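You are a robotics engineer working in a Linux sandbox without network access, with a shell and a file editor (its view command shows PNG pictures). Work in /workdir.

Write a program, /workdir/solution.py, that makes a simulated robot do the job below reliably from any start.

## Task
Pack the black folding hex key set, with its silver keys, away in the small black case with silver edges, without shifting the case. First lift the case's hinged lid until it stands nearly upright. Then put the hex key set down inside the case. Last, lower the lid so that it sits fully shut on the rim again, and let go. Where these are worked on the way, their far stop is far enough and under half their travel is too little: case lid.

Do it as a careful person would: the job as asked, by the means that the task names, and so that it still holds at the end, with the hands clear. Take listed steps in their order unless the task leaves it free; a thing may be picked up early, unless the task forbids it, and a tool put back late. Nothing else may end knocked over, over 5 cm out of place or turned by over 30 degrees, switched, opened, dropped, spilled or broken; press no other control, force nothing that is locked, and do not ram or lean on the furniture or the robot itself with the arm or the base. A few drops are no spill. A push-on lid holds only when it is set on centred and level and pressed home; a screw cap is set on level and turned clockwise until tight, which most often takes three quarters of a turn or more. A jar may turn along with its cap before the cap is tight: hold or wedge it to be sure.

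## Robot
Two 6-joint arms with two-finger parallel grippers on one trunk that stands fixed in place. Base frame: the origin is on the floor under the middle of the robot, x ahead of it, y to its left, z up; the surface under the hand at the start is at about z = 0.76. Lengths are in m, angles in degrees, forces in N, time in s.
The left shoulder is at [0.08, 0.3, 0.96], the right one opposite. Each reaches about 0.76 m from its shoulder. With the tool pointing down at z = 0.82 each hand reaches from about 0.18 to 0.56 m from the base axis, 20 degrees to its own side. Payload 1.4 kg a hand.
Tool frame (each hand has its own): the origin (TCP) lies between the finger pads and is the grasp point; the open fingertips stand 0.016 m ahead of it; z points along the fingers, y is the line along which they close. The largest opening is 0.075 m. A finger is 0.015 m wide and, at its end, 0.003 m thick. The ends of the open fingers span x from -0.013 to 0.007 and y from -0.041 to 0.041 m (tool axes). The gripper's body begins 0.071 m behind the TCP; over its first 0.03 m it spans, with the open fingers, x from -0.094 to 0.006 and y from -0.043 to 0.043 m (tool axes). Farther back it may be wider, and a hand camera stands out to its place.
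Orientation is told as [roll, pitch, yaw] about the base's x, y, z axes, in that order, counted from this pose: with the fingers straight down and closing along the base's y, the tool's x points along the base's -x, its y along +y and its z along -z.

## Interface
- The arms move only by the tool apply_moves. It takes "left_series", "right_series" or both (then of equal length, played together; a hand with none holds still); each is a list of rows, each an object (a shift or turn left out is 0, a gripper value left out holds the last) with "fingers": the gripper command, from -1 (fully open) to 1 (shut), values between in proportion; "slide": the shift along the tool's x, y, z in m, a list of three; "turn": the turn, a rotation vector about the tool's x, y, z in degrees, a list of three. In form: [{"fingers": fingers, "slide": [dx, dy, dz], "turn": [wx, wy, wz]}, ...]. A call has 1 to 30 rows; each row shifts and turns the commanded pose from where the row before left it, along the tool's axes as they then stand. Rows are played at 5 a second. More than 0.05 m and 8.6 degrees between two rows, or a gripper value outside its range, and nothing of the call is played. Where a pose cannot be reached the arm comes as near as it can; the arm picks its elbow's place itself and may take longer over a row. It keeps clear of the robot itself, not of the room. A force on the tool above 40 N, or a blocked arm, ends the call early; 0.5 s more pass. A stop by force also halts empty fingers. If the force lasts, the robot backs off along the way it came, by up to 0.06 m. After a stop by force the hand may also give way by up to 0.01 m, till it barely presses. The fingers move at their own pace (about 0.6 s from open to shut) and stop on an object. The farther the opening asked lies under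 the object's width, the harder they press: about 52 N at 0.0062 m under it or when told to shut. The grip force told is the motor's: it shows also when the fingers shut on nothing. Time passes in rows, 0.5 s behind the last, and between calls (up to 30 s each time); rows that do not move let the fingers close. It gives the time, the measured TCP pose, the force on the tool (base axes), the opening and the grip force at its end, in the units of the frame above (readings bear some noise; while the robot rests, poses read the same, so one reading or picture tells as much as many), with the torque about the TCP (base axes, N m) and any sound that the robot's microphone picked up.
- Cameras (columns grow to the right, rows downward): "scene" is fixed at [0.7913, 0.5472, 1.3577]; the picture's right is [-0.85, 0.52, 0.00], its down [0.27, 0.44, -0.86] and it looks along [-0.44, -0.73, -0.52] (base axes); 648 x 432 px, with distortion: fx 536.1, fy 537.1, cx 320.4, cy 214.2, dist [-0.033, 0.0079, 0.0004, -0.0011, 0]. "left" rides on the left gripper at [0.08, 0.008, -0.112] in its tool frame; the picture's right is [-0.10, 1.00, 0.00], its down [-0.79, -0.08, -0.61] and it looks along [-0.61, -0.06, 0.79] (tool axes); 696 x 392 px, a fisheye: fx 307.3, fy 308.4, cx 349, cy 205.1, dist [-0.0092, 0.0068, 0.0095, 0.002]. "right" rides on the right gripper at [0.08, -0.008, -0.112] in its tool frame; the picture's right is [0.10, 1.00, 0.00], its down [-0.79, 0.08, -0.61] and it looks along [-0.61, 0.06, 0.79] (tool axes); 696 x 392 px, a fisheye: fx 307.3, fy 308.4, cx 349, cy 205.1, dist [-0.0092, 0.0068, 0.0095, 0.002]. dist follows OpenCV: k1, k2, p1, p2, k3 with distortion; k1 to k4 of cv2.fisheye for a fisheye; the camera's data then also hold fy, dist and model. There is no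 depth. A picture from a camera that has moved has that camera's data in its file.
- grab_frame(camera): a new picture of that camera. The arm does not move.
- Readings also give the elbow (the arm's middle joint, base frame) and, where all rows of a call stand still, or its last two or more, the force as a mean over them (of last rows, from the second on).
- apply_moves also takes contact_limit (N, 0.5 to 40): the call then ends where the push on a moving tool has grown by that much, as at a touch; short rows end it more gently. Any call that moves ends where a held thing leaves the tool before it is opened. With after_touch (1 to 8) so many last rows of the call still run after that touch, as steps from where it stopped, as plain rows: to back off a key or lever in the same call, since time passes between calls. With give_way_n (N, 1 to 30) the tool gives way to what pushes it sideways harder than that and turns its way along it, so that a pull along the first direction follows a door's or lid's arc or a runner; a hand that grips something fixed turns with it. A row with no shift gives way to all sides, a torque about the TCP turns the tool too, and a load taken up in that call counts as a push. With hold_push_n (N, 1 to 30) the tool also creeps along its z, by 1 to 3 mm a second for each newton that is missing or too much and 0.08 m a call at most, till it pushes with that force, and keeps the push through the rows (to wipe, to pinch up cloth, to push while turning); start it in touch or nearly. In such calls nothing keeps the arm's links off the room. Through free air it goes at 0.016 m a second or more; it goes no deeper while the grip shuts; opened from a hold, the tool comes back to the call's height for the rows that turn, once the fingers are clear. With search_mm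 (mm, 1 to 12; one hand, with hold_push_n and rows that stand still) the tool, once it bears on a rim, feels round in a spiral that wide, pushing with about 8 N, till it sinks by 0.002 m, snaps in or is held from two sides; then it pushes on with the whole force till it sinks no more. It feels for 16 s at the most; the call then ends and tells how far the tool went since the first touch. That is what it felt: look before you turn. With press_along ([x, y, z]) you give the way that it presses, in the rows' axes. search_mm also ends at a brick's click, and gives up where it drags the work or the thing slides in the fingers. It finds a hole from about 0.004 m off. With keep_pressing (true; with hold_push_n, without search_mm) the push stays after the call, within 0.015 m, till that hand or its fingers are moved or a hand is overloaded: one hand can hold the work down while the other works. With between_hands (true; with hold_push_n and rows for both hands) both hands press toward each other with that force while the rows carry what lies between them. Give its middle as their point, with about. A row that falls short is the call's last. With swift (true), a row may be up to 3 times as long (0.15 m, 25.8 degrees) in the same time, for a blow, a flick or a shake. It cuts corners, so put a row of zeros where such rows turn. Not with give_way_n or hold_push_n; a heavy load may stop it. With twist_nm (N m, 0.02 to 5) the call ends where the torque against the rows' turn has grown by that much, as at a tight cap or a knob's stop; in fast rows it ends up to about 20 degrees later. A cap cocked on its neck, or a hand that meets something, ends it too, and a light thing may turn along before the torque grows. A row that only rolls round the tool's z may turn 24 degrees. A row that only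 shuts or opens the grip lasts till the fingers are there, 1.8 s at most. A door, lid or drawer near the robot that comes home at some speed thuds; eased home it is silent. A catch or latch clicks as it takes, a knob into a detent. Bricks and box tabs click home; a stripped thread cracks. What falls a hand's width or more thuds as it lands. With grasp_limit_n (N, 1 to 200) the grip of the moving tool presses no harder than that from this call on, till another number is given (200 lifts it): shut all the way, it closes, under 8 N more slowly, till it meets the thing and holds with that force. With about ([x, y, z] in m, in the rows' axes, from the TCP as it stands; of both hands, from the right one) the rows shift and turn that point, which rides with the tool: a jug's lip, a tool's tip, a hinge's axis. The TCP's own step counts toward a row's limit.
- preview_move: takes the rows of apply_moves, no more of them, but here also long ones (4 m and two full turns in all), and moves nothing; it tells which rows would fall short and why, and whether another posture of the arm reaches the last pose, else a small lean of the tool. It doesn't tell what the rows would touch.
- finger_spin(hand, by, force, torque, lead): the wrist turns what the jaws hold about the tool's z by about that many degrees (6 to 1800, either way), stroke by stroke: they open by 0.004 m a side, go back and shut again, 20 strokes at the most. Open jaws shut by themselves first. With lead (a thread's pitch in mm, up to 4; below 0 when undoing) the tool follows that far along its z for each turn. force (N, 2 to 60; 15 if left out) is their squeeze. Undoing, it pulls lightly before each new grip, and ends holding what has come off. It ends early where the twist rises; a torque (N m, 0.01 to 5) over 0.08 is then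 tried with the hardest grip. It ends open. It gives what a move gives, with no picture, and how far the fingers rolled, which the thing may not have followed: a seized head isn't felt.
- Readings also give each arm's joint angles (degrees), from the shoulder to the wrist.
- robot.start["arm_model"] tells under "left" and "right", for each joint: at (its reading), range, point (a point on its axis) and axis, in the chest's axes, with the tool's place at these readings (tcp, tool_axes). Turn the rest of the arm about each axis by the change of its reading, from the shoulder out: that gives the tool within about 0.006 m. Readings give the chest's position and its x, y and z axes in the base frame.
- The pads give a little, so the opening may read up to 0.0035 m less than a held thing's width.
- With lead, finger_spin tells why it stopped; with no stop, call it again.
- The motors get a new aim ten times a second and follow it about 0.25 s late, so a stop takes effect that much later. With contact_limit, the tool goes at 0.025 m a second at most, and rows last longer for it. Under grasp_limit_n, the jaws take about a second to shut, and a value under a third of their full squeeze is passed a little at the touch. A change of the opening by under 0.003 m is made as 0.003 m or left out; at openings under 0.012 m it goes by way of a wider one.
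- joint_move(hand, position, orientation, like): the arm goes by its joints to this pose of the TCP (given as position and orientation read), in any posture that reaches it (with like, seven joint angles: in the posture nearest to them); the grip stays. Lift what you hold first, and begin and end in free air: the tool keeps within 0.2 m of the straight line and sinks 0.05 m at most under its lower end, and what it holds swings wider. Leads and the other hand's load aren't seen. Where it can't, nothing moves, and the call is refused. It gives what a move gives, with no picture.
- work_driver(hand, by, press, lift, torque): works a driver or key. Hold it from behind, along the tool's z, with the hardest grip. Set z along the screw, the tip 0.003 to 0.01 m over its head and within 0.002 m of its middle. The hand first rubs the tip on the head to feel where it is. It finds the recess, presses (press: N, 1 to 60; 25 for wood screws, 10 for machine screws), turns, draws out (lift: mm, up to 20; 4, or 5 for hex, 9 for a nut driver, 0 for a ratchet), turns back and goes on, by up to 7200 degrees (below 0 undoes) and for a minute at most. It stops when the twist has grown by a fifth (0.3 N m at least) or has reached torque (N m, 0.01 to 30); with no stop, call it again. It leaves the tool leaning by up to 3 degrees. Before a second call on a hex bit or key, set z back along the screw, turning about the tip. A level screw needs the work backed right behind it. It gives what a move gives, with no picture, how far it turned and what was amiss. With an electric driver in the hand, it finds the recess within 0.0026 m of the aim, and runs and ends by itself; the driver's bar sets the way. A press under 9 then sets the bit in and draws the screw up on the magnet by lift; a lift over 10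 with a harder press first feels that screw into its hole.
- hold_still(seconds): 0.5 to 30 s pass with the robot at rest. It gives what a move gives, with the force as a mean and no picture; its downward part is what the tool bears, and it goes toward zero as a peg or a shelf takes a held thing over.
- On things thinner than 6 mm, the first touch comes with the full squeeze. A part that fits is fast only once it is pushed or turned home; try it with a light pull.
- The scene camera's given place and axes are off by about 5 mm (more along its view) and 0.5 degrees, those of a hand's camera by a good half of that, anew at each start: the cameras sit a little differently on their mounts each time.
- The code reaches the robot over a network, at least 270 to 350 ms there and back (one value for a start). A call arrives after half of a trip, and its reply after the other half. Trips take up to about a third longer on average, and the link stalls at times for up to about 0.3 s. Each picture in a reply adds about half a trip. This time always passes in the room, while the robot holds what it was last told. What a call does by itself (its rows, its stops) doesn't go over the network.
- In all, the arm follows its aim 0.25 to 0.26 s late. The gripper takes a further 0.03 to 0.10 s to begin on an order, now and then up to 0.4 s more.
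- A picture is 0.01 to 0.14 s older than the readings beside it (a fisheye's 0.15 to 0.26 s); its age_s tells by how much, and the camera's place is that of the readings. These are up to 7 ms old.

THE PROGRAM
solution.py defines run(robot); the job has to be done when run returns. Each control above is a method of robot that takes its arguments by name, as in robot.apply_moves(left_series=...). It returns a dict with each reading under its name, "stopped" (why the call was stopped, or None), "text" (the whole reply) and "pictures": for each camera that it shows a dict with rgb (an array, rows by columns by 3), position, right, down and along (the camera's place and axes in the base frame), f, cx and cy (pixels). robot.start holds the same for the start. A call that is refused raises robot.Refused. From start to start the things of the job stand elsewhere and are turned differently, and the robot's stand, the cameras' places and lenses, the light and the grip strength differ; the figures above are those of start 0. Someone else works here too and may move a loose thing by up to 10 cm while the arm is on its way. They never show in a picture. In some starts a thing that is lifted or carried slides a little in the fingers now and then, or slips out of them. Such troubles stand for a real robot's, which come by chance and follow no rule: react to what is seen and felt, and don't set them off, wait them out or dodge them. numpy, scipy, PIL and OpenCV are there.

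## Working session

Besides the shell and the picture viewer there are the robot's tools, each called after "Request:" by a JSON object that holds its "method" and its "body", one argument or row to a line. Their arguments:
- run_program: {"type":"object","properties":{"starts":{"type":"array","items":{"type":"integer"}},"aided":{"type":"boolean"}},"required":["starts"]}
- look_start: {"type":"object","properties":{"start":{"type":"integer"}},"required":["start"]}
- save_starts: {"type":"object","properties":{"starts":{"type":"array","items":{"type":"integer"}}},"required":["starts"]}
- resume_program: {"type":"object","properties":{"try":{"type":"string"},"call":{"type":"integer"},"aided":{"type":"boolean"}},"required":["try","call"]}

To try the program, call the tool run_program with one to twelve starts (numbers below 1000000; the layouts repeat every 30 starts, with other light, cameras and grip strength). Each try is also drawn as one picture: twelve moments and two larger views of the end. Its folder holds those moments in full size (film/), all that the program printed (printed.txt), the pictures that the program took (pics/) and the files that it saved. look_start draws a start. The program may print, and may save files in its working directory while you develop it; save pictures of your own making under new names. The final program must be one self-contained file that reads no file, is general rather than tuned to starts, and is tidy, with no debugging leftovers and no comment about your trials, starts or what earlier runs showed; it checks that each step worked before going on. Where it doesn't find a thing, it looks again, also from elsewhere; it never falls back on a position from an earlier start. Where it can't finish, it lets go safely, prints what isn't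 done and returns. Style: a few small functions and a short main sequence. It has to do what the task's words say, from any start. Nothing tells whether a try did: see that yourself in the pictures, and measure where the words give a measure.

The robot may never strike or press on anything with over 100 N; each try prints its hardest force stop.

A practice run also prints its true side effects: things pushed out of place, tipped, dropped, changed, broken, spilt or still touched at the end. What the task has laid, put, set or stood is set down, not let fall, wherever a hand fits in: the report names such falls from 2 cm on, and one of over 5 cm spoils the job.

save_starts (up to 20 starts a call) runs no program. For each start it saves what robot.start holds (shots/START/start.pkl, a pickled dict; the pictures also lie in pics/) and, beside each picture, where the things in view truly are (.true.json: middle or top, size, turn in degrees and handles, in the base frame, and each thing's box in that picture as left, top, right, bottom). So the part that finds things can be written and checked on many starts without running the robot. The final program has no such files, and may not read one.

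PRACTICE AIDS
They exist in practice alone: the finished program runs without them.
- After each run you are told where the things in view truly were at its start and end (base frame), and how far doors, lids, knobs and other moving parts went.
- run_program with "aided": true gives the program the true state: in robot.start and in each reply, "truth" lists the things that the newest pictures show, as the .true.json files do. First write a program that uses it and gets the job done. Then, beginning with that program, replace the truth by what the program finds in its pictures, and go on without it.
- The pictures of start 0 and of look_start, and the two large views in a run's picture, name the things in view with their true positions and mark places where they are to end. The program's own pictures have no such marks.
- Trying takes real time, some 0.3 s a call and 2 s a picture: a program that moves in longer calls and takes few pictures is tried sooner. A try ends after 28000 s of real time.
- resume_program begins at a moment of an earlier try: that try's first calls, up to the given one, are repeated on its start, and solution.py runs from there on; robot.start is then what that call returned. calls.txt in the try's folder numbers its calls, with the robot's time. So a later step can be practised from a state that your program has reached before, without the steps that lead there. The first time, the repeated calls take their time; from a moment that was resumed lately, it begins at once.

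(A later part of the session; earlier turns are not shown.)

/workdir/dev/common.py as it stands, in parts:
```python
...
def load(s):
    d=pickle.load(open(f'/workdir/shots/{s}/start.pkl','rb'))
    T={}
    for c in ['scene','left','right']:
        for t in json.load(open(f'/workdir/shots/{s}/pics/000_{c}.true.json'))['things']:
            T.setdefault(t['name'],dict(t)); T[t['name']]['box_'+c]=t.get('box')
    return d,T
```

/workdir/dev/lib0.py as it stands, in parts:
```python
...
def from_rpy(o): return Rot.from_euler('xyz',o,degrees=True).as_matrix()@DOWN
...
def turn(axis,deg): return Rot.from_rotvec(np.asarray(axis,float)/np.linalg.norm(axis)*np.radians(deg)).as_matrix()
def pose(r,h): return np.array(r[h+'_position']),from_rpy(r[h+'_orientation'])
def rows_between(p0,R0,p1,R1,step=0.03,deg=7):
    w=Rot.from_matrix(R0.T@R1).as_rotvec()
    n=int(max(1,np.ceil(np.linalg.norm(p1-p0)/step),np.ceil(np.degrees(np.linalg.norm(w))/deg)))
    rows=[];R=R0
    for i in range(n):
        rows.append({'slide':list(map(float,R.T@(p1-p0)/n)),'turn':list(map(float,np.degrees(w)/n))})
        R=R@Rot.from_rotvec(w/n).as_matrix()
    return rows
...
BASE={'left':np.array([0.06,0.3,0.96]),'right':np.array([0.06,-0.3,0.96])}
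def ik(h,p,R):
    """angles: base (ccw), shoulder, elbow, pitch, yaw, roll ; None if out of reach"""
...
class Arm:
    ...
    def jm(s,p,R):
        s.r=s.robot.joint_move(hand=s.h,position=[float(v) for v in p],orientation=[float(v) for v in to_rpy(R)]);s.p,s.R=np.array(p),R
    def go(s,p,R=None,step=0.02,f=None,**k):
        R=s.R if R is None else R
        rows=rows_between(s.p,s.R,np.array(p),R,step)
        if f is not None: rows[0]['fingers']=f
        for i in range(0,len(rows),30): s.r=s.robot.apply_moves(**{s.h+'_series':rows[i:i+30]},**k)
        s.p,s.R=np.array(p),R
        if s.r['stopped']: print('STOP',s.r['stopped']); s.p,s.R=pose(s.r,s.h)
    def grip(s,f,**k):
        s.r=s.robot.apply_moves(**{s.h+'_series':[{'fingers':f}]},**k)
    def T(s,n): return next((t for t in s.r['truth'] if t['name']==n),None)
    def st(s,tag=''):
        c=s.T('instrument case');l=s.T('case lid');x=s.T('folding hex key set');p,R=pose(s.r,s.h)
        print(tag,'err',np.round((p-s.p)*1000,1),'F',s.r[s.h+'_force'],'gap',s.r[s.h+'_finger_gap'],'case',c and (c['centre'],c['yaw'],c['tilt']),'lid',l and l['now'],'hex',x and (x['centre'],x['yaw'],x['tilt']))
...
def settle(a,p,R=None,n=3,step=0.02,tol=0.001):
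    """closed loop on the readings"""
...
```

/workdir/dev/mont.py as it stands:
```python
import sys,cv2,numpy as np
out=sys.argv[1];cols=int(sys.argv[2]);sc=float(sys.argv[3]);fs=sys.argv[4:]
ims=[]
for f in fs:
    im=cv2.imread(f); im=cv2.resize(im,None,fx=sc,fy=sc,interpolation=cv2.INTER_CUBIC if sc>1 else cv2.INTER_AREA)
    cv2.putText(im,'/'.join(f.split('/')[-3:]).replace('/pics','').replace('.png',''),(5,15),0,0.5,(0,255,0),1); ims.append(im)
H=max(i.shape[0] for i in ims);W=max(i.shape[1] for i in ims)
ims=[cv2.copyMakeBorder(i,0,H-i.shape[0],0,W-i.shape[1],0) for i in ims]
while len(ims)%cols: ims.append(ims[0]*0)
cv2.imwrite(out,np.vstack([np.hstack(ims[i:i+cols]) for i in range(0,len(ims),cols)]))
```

View /workdir/viz/a.png

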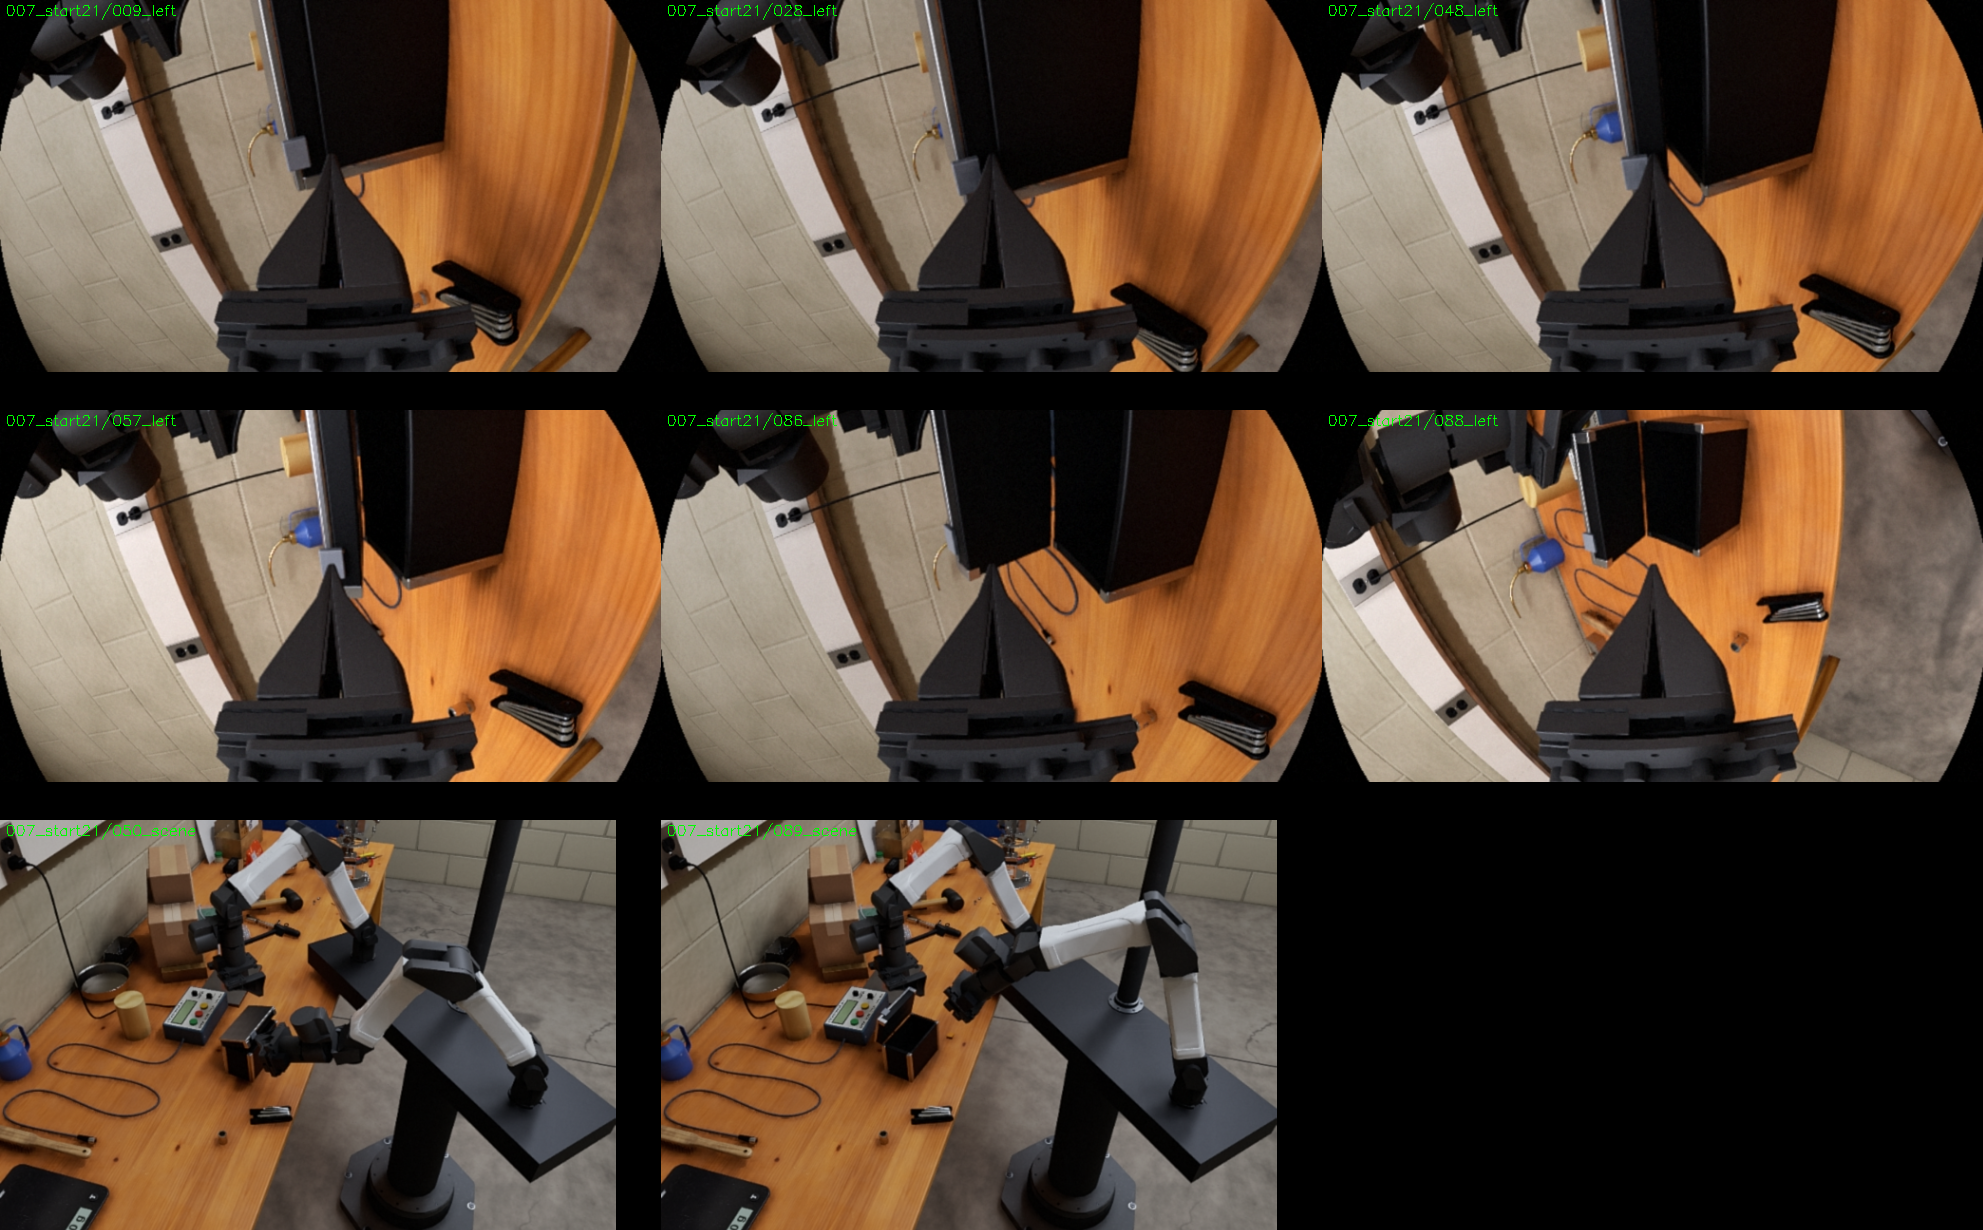

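```bash
cd /workdir; cat > dev/e1.py <<'E'
def run(robot):
    a=Arm(robot,'left')
    a.go(a.p+[0,0,0.07],f=-0.5)
    robot.grab_frame(camera='scene')
    a.go(a.p); c=a.T('folding hex key set')
    K=turn([0,0,1],c['yaw']+180);o=np.array([*c['centre'][:2],0]);W=lambda *p:o+K@np.array(p)
    def tilt(t): return K@from_rpy([0,-t,0])
    R=tilt(25); p=W(0.03,0,0.779)
    print(ik('left',p,R))
    a.go(p+[0,0,0.08],R);settle(a,p+[0,0,0.03]);robot.grab_frame(camera='left')
    settle(a,p,step=0.01);a.st('at');robot.grab_frame(camera='left')
    a.grip(1);a.st('grip');print(a.r['left_finger_force'])
    settle(a,p+[0,0,0.12]);a.st('up');robot.grab_frame(camera='left');a.go(a.p);a.st('up');print(a.T('folding hex key set'),pose(a.r,'left')[0])
    settle(a,p+[0,0,0.12],tilt(65));robot.grab_frame(camera='left');a.go(a.p);a.st('tilt');print(a.T('folding hex key set'),pose(a.r,'left')[0])
    for n in [20,12,8,6,4,3]:
        a.grip(1,grasp_limit_n=n);a.r=robot.hold_still(seconds=1.5);a.st(f'grip {n} {a.r["left_finger_force"]}')
    robot.grab_frame(camera='left');a.grip(1,grasp_limit_n=200)
    x=a.T('folding hex key set');print(x,pose(a.r,'left')[0])
    a.go(a.p-[0,0,0.10],step=0.005,contact_limit=4);a.st('down');print(a.r['text'][:300],a.T('folding hex key set'),pose(a.r,'left')[0]);robot.grab_frame(camera='left')
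    a.grip(-0.2);a.st('open');print(a.r['text'][-300:])
    a.go(a.p+[-0.02,0,0.08]);robot.grab_frame(camera='left');a.st('end')
E
cat dev/lib0.py dev/e1.py > solution.py
```

```text
(no output)
```

Request:
{"method": "run_program", "body": {
  "starts": [21],
  "aided": true
}}

```text
start 21: the program ran to its end; ended at 61 s after 46 calls; force stops 0; side effects: none; picture: runs/008_start21/film.png
truly, at the start (base frame, m): case lid middle [0.466, -0.167, 0.861], turned to -0.0 degrees (shut 0.0, open 88.0); folding hex key set middle [0.513, 0.016, 0.77], turned 157.0 degrees; instrument case middle [0.466, -0.168, 0.805], turned -142.0 degrees; mode switch middle [0.491, -0.386, 0.823], slid to 0.0 (shut 0.0, open 0.016); cycle key middle [0.518, -0.356, 0.82], slid to -0.0 (shut 0.0, open 0.003); close key middle [0.541, -0.333, 0.82], slid to -0.0 (shut 0.0, open 0.003); printed wedge middle [0.347, -0.204, 0.764], turned -135.0 degrees; open key middle [0.564, -0.31, 0.82], slid to -0.0 (shut 0.0, open 0.003); driver power switch middle [0.52, -0.416, 0.823], slid to 0.0 (shut 0.0, open 0.016); claw driver middle [0.537, -0.368, 0.788], turned -135.0 degrees; steel base plate middle [0.39, -0.491, 0.766], turned -135.0 degrees; thickest hex key middle [0.513, 0.024, 0.779], turned to 3.8 degrees (shut 0.0, open 180.0); thick hex key middle [0.507, 0.019, 0.781], turned to 9.0 degrees (shut 0.0, open 180.0); thin hex key middle [0.501, 0.016, 0.782], turned to 13.0 degrees (shut 0.0, open 180.0); wooden test cylinder middle [0.689, -0.414, 0.815], turned -135.0 degrees; thinnest hex key middle [0.496, 0.013, 0.782], turned to 17.0 degrees (shut 0.0, open 180.0)
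truly, at the end (base frame, m): case lid middle [0.466, -0.167, 0.861], turned to -0.0 degrees (shut 0.0, open 88.0); folding hex key set middle [0.583, -0.026, 0.775], turned 166.0 degrees; instrument case middle [0.466, -0.168, 0.805], turned -142.0 degrees; mode switch middle [0.491, -0.386, 0.823], slid to 0.0 (shut 0.0, open 0.016); cycle key middle [0.518, -0.356, 0.82], slid to -0.0 (shut 0.0, open 0.003); close key middle [0.541, -0.333, 0.82], slid to -0.0 (shut 0.0, open 0.003); printed wedge middle [0.347, -0.204, 0.764], turned -135.0 degrees; open key middle [0.564, -0.31, 0.82], slid to -0.0 (shut 0.0, open 0.003); driver power switch middle [0.52, -0.416, 0.823], slid to 0.0 (shut 0.0, open 0.016); claw driver middle [0.537, -0.368, 0.788], turned -135.0 degrees; thickest hex key middle [0.578, -0.032, 0.783], turned to 0.1 degrees (shut 0.0, open 180.0); thick hex key middle [0.574, -0.034, 0.776], turned to 6.8 degrees (shut 0.0, open 180.0); thin hex key middle [0.57, -0.034, 0.771], turned to 12.3 degrees (shut 0.0, open 180.0); thinnest hex key middle [0.566, -0.034, 0.767], turned to 16.7 degrees (shut 0.0, open 180.0); steel base plate middle [0.39, -0.491, 0.766], turned -135.0 degrees; socket middle [0.631, 0.023, 0.774], turned -135.0 degrees
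truly, parts that move: case lid turns from 0 (shut) to 88 (open) degrees: -0 at the start, -0 to -0 on the way, -0 at the end; mode switch slides from 0 (shut) to 16 (open) mm: 0 at the start, 0 to 0 on the way, 0 at the end; cycle key slides from 0 (shut) to 3 (open) mm: -0 at the start, -0 to -0 on the way, -0 at the end; close key slides from 0 (shut) to 3 (open) mm: -0 at the start, -0 to -0 on the way, -0 at the end; open key slides from 0 (shut) to 3 (open) mm: -0 at the start, -0 to -0 on the way, -0 at the end; driver power switch slides from 0 (shut) to 16 (open) mm: 0 at the start, 0 to 0 on the way, 0 at the end; thickest hex key turns from 0 (shut) to 180 (open) degrees: 3.8 at the start, 0.1 to 3.8 on the way, 0.1 at the end; thick hex key turns from 0 (shut) to 180 (open) degrees: 9 at the start, 6.8 to 9 on the way, 6.8 at the end
2 0.0049 0.8974]
grip 20 20.4 err [ -4.3   3.7 -14.8] F [-1.7, 1.4, -3.1] gap 0.0308 case ([0.466, -0.168, 0.805], -142.0, 0) lid -0.0 hex ([0.52, 0.013, 0.874], 158.0, 37)
grip 12 12.5 err [ -3.8   3.7 -14.2] F [0.9, -0.2, -2.1] gap 0.0309 case ([0.466, -0.168, 0.805], -142.0, 0) lid -0.0 hex ([0.521, 0.013, 0.874], 158.0, 37)
grip 8 11.8 err [ -3.8   3.7 -14. ] F [0.8, -0.5, -2.0] gap 0.0309 case ([0.466, -0.168, 0.805], -142.0, 0) lid -0.0 hex ([0.521, 0.013, 0.875], 158.0, 37)
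grip 6 6.1 err [ -4.2   3.3 -14.1] F [-1.4, 0.9, -2.5] gap 0.0309 case ([0.466, -0.168, 0.805], -142.0, 0) lid -0.0 hex ([0.521, 0.013, 0.874], 157.0, 38)
grip 4 6.8 err [ -3.9   3.2 -13.9] F [-0.7, 1.8, -2.3] gap 0.0309 case ([0.466, -0.168, 0.805], -142.0, 0) lid -0.0 hex ([0.521, 0.013, 0.874], 157.0, 38)
grip 3 5.9 err [ -3.8   3.1 -13.6] F [-0.3, 0.7, -2.6] gap 0.0309 case ([0.466, -0.168, 0.805], -142.0, 0) lid -0.0 hex ([0.522, 0.013, 0.875], 157.0, 38)
{'name': 'folding hex key set', 'centre': [0.522, 0.013, 0.875], 'size': [0.094, 0.031, 0.021], 'yaw': 157.0, 'tilt': 38, 'foot_top_z': [0.837, 0.912]} [0.5411 0.0041 0.8996]
STOP stopped in row 4 (left hand): the force on the tool changed by as much as was asked; the commanded pose now lies on the row's line, as far along as the tool got
down err [0. 0. 0.] F [0.0, -0.2, 0.5] gap 0.0304 case ([0.466, -0.168, 0.805], -142.0, 0) lid -0.0 hex ([0.521, 0.013, 0.874], 157.0, 38)
time: 56.6
left_position: [0.5408, 0.0048, 0.8981]
left_orientation: [-0.1, -62.9, -22.8]
left_force: [0.0, -0.2, 0.5]
left_wrist_torque: [0.0, -0.05, -0.03]
left_finger_gap: 0.0304
left_finger_force: 56.6
left_joint angles: [34.0, 32.1, 0.0, 104.4, -18.9, 99.9, 5.2]
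left_elbow: [0.193, 0.2099, 1.18 {'name': 'folding hex key set', 'centre': [0.521, 0.013, 0.874], 'size': [0.094, 0.031, 0.021], 'yaw': 157.0, 'tilt': 38, 'foot_top_z': [0.836, 0.911]} [0.5408 0.0048 0.8981]
open err [ 0.7 -0.4  0.8] F [-0.8, 0.6, -0.1] gap 0.0454 case ([0.466, -0.168, 0.805], -142.0, 0) lid -0.0 hex ([0.583, -0.026, 0.775], 166.0, 90)
gap: 0.075
right_finger_force: 0.1
right_joint angles: [0.1, 26.7, 0.0, 93.4, 59.7, 90.5, -0.3]
right_elbow: [0.199, -0.3, 1.196]
left joints allow a turn about the tool's z of: [120.0, -110.0]
chest position: [-0.0001, -0.0001, 0.9599]
chest axes: [[1.0, 0.0, 0.0], [0.0, 1.0, 0.0], [0.0, 0.0, 1.0]]
end err [ 2.1  1.1 -6.5] F [0.3, 0.1, -2.8] gap 0.0454 case ([0.466, -0.168, 0.805], -142.0, 0) lid -0.0 hex ([0.583, -0.026, 0.775], 166.0, 90)
```

```bash
cd /workdir; cut -c1-260 runs/008_start21/printed.txt | head -9;  python3 dev/mont.py viz/a.png 3 0.9 $(ls runs/008_start21/pics/*.png | tail -n +5 | grep -v scene | sed -n '1,4p;6,7p')
```

```text
[-32.0917  64.3728  52.8352  38.0683   3.8291  -8.2522   0.4865]
at err [ 2.3 -0.5  7.5] F [-4.6, 3.5, 0.2] gap 0.056 case ([0.466, -0.168, 0.805], -142.0, 0) lid -0.0 hex ([0.513, 0.016, 0.77], 157.0, 0)
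grip err [ 3.1 -0.5  7.3] F [-5.3, 3.6, 0.5] gap 0.0304 case ([0.466, -0.168, 0.805], -142.0, 0) lid -0.0 hex ([0.513, 0.017, 0.77], 158.0, 0)
60.2
up err [-1.4  1.9 -6.8] F [3.1, -1.5, -0.7] gap 0.0304 case ([0.466, -0.168, 0.805], -142.0, 0) lid -0.0 hex ([0.511, 0.017, 0.883], 158.0, 2)
up err [-1.5  1.9 -6.9] F [2.3, -0.1, -0.7] gap 0.0304 case ([0.466, -0.168, 0.805], -142.0, 0) lid -0.0 hex ([0.511, 0.017, 0.883], 158.0, 2)
{'name': 'folding hex key set', 'centre': [0.511, 0.017, 0.883], 'size': [0.094, 0.031, 0.021], 'yaw': 158.0, 'tilt': 2, 'foot_top_z': [0.871, 0.895]} [0.5386 0.0048 0.8908]
tilt err [ -4.5   4.1 -15.6] F [-1.5, 0.8, -2.9] gap 0.0304 case ([0.466, -0.168, 0.805], -142.0, 0) lid -0.0 hex ([0.52, 0.013, 0.873], 158.0, 37)
{'name': 'folding hex key set', 'centre': [0.52, 0.013, 0.873], 'size': [0.094, 0.031, 0.021], 'yaw': 158.0, 'tilt': 37, 'foot_top_z': [0.836, 0.91]} [0.5402 0.0049 0.8974]
```

View /workdir/viz/a.png

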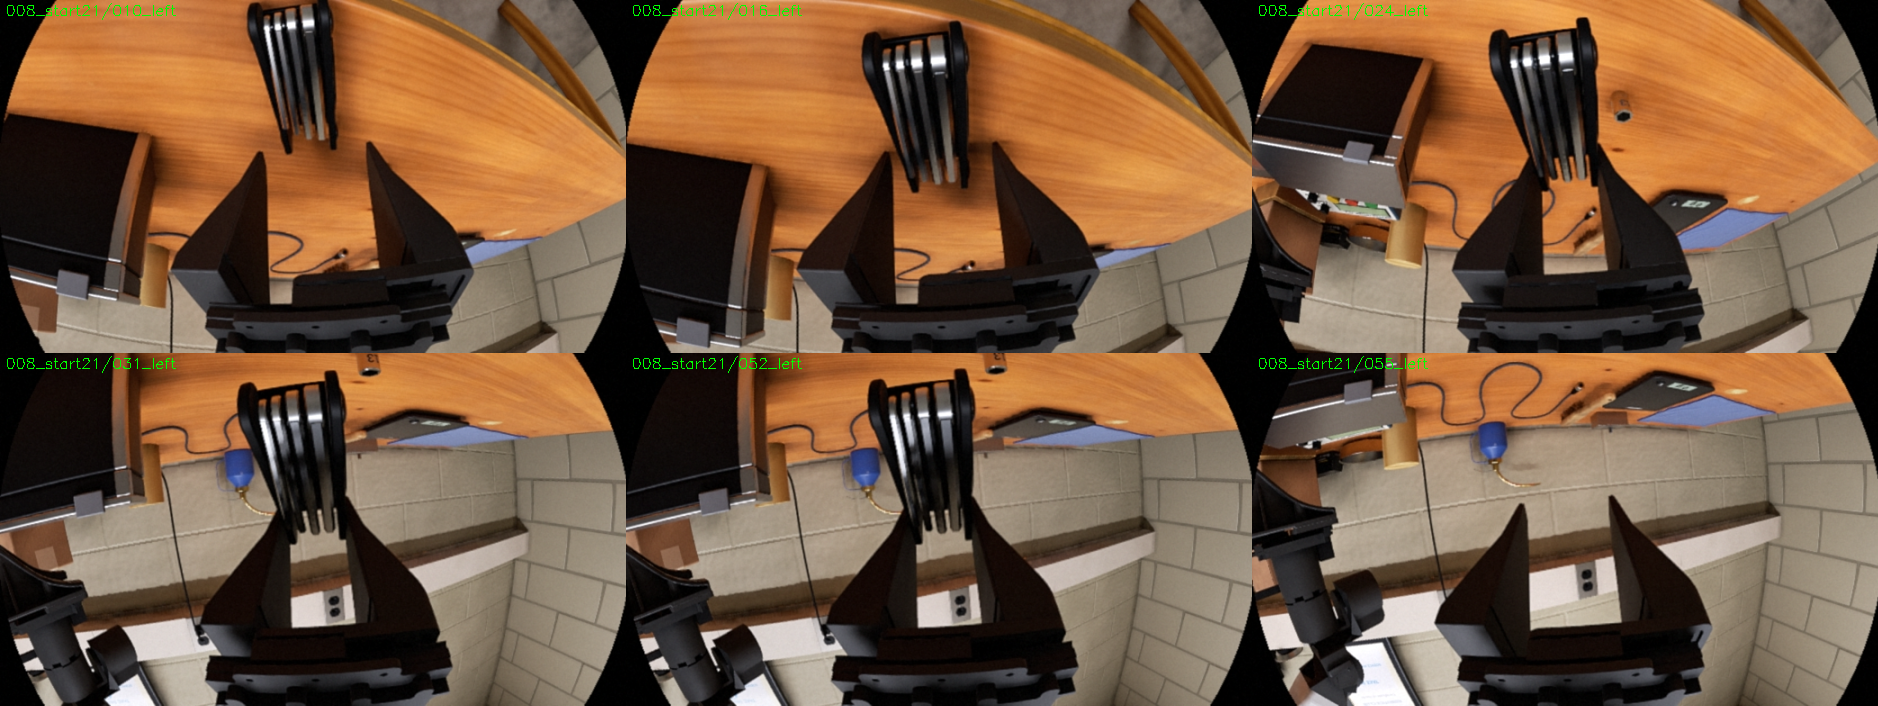

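```bash
cd /workdir; cat >> dev/lib0.py <<'E'
def fkq(h,q):
    a,sh,el,pi,ya,ro=np.radians(q[:6])
    e=np.array([np.cos(a),np.sin(a),0]);n=np.array([-e[1],e[0],0]);Z=np.array([0,0,1.])
    f=sh+el-np.radians(13.76);pitch=sh+el-np.pi/2+pi
    link=np.cos(pitch)*e-np.sin(pitch)*Z;up=np.sin(pitch)*e+np.cos(pitch)*Z
    w=BASE[h]+0.02*e+0.264*(np.sin(sh)*e+np.cos(sh)*Z)+0.2522*(np.sin(f)*e+np.cos(f)*Z)+0.074*link
    z=np.cos(ya)*link+np.sin(ya)*n;x=-up*np.cos(ro)+np.cross(z,-up)*np.sin(ro)
    return w+0.1663*z+0.044*x,np.stack([x,np.cross(z,x),z],1)
def readq(r,h):
    j=r[h+'_joint angles'];s=1 if h=='right' else -1
    return np.array([s*j[0],j[1],j[3],j[4],s*(90-j[5]),s*j[6]])
def goq(a,q,n=None,**k):
    q0=ik(a.h,a.p,a.R)[:6];n=n or int(max(1,np.ceil(np.abs(q-q0).max()/4)))
    rows=[]
    for i in range(1,n+1):
        p,R=fkq(a.h,q0+(q-q0)*i/n);rows+=rows_between(a.p,a.R,p,R,0.049,8.5);a.p,a.R=p,R
    for i in range(0,len(rows),30): a.r=a.robot.apply_moves(**{a.h+'_series':rows[i:i+30]},**k)
    if a.r['stopped']: print('STOP',a.r['stopped'])
E
cat > dev/e1.py <<'E'
def run(robot):
    rng=np.random.default_rng(int(robot.start['left_position'][0]*1e4));log=[]
    for h in ['left','right']:
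        a=Arm(robot,h);a.jm(a.p+[0,0,0.08],from_rpy([0,-10,0]));s=1 if h=='right' else -1
        for q0 in [np.array([s*25,20,80,50,0,0.]),np.array([s*25,65,25,45,20,60.]),np.array([s*25,45,80,-20,-40,-80.])]:
            q=q0.copy();goq(a,q);log.append((h,q.copy(),readq(a.r,h),a.r[h+'_force'],pose(a.r,h)))
            for i in range(22):
                q=q+rng.normal(0,[0.15,0.5,1.5][i%3],6)*[1,1,1,2,2,2];goq(a,q,n=[1,3][i%2]);log.append((h,q.copy(),readq(a.r,h),a.r[h+'_force'],pose(a.r,h)))
        for el in [40,30,25,20,17,15]:
            q=np.array([s*25,75-el/2,el,30,0,0.]);goq(a,q);print(q,readq(a.r,h),a.r['text'][:0])
        goq(a,np.array([0,10,80,60,0,0.]))
    pickle.dump(log,open('log.pkl','wb'))
E
cat dev/lib0.py dev/e1.py > solution.py; python3 - <<'E'
import sys; sys.path.insert(0,'dev')
from lib0 import *
for q in [[25,20,80,50,0,0.],[25,65,25,45,20,60.],[25,45,80,-20,-40,-80.],[25,68,15,30,0,0],[0,10,80,60,0,0]]:
    p,R=fkq('right',np.array(q));print(p,ik('right',p,R))
E
```

```text
[ 0.4624 -0.1124  0.9945] [25.     20.     80.     50.      0.     -0.      0.4324]
[0.6029 0.0554 0.9624] [25.     65.     25.     45.     20.     60.      0.5137]
[ 0.6697 -0.1703  1.003 ] [ 25.      45.      80.     -20.     -40.     -80.       0.4324]
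[ 0.6986 -0.0022  1.0139] [25.     68.     15.     30.     -0.      0.      0.5162]
[ 0.4529 -0.3     1.0499] [ 0.     10.     80.     60.      0.      0.      0.4324]
```

Request:
{"method": "run_program", "body": {
  "starts": [3],
  "aided": true
}}

```text
start 3: the program ran to its end; ended at 228 s after 156 calls; force stops 0; side effects: none; picture: runs/009_start3/film.png
truly, at the start (base frame, m): case lid middle [0.565, -0.101, 0.861], turned to -0.0 degrees (shut 0.0, open 88.0); folding hex key set middle [0.348, -0.106, 0.77], turned 48.0 degrees; instrument case middle [0.565, -0.101, 0.805], turned -90.0 degrees; cycle key middle [0.447, -0.356, 0.82], slid to -0.0 (shut 0.0, open 0.003); close key middle [0.47, -0.333, 0.82], slid to -0.0 (shut 0.0, open 0.003); mode switch middle [0.42, -0.386, 0.823], slid to 0.0 (shut 0.0, open 0.016); open key middle [0.494, -0.31, 0.82], slid to -0.0 (shut 0.0, open 0.003); claw driver middle [0.467, -0.368, 0.788], turned -135.0 degrees; driver power switch middle [0.45, -0.416, 0.823], slid to 0.0 (shut 0.0, open 0.016); printed wedge middle [0.276, -0.204, 0.764], turned -135.0 degrees; thickest hex key middle [0.356, -0.108, 0.779], turned to 3.8 degrees (shut 0.0, open 180.0); thick hex key middle [0.354, -0.101, 0.781], turned to 9.0 degrees (shut 0.0, open 180.0); thin hex key middle [0.352, -0.095, 0.782], turned to 13.0 degrees (shut 0.0, open 180.0); steel base plate middle [0.319, -0.491, 0.766], turned -135.0 degrees; thinnest hex key middle [0.351, -0.089, 0.782], turned to 17.0 degrees (shut 0.0, open 180.0); wooden test cylinder middle [0.619, -0.414, 0.815], turned -135.0 degrees
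truly, at the end (base frame, m): case lid middle [0.565, -0.101, 0.861], turned to -0.0 degrees (shut 0.0, open 88.0); folding hex key set middle [0.348, -0.106, 0.77], turned 48.0 degrees; instrument case middle [0.565, -0.101, 0.805], turned -90.0 degrees; close key middle [0.47, -0.333, 0.82], slid to -0.0 (shut 0.0, open 0.003); open key middle [0.494, -0.31, 0.82], slid to -0.0 (shut 0.0, open 0.003); cycle key middle [0.447, -0.356, 0.82], slid to -0.0 (shut 0.0, open 0.003); mode switch middle [0.42, -0.386, 0.823], slid to 0.0 (shut 0.0, open 0.016); driver power switch middle [0.45, -0.416, 0.823], slid to 0.0 (shut 0.0, open 0.016); claw driver middle [0.467, -0.368, 0.788], turned -135.0 degrees; wooden test cylinder middle [0.619, -0.414, 0.815], turned -135.0 degrees; driver mains cord middle [0.667, -0.487, 0.917]; thickest hex key middle [0.356, -0.108, 0.779], turned to 3.8 degrees (shut 0.0, open 180.0); printed wedge middle [0.276, -0.204, 0.764], turned -135.0 degrees; thick hex key middle [0.354, -0.101, 0.781], turned to 9.0 degrees (shut 0.0, open 180.0); thin hex key middle [0.352, -0.095, 0.782], turned to 13.0 degrees (shut 0.0, open 180.0); thinnest hex key middle [0.351, -0.089, 0.782], turned to 17.0 degrees (shut 0.0, open 180.0)
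truly, parts that move: case lid turns from 0 (shut) to 88 (open) degrees: -0 at the start, -0 to -0 on the way, -0 at the end; cycle key slides from 0 (shut) to 3 (open) mm: -0 at the start, -0 to -0 on the way, -0 at the end; close key slides from 0 (shut) to 3 (open) mm: -0 at the start, -0 to -0 on the way, -0 at the end; mode switch slides from 0 (shut) to 16 (open) mm: 0 at the start, 0 to 0 on the way, 0 at the end; open key slides from 0 (shut) to 3 (open) mm: -0 at the start, -0 to -0 on the way, -0 at the end; driver power switch slides from 0 (shut) to 16 (open) mm: 0 at the start, 0 to 0 on the way, 0 at the end; thickest hex key turns from 0 (shut) to 180 (open) degrees: 3.8 at the start, 3.8 to 3.8 on the way, 3.8 at the end; thick hex key turns from 0 (shut) to 180 (open) degrees: 9 at the start, 9 to 9 on the way, 9 at the end
[-25.  55.  40.  30.   0.   0.] [-25.2  54.3  40.8  29.4  -0.1  -0.2] 
[-25.  60.  30.  30.   0.   0.] [-25.1  59.4  30.4  29.8  -0.2  -0.1] 
[-25.   62.5  25.   30.    0.    0. ] [-25.1  61.8  25.4  29.7  -0.1  -0. ] 
[-25.  65.  20.  30.   0.   0.] [-25.1  65.3  19.1  30.5  -0.1  -0. ] 
[-25.   66.5  17.   30.    0.    0. ] [-25.1  65.2  19.6  29.   -0.1  -0. ] 
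[-25.   67.5  15.   30.    0.    0. ] [-25.1  66.6  16.1  29.5  -0.1  -0. ] 
[25. 55. 40. 30.  0.  0.] [25.  53.9 41.3 29.1 -0.4 -0.5] 
[25. 60. 30. 30.  0.  0.] [25.  58.4 32.3 29.  -0.1 -0.3] 
[25.  62.5 25.  30.   0.   0. ] [24.9 61.  27.  29.3  0.  -0.2] 
[25. 65. 20. 30.  0.  0.] [24.9 62.5 24.2 28.2  0.  -0.2] 
[25.  66.5 17.  30.   0.   0. ] [25.  63.3 23.1 26.5 -0.1 -0.2] 
[25.  67.5 15.  30.   0.   0. ] [25.  64.2 22.1 26.2 -0.1 -0.2]
```

```bash
cd /workdir; python3 - <<'E'
import sys; sys.path.insert(0,'dev')
from lib0 import *
log=pickle.load(open('runs/009_start3/log.pkl','rb'))
# scatter: commanded step vs error after
W=330
rows=[]
for h in ['left','right']:
    L=[l for l in log if l[0]==h]
    Q=np.array([l[1] for l in L]);M=np.array([l[2] for l in L])
    ims=[]
    for j in range(6):
        im=np.full((W,W,3),255,np.uint8);cv2.line(im,(0,W//2),(W,W//2),0);cv2.line(im,(W//2,0),(W//2,W),0)
        for k in range(-3,4): cv2.line(im,(0,W//2+k*50),(W,W//2+k*50),(200,200,200)) if k else 0; cv2.line(im,(W//2+k*50,0),(W//2+k*50,W),(200,200,200)) if k else 0
        for i in range(1,len(L)):
            x=np.clip(Q[i,j]-M[i-1,j],-3.2,3.2);y=Q[i,j]-M[i,j]
            cv2.circle(im,(int(W/2+x*50),int(W/2-y*50)),3,[(255,0,0),(0,160,0),(0,0,255)][i//23],-1)
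        cv2.putText(im,f'{h} j{j}',(5,15),0,0.5,0);ims.append(im)
    rows.append(np.hstack(ims))
cv2.imwrite('viz/a.png',np.vstack(rows))
E
```

```text
(no output)
```

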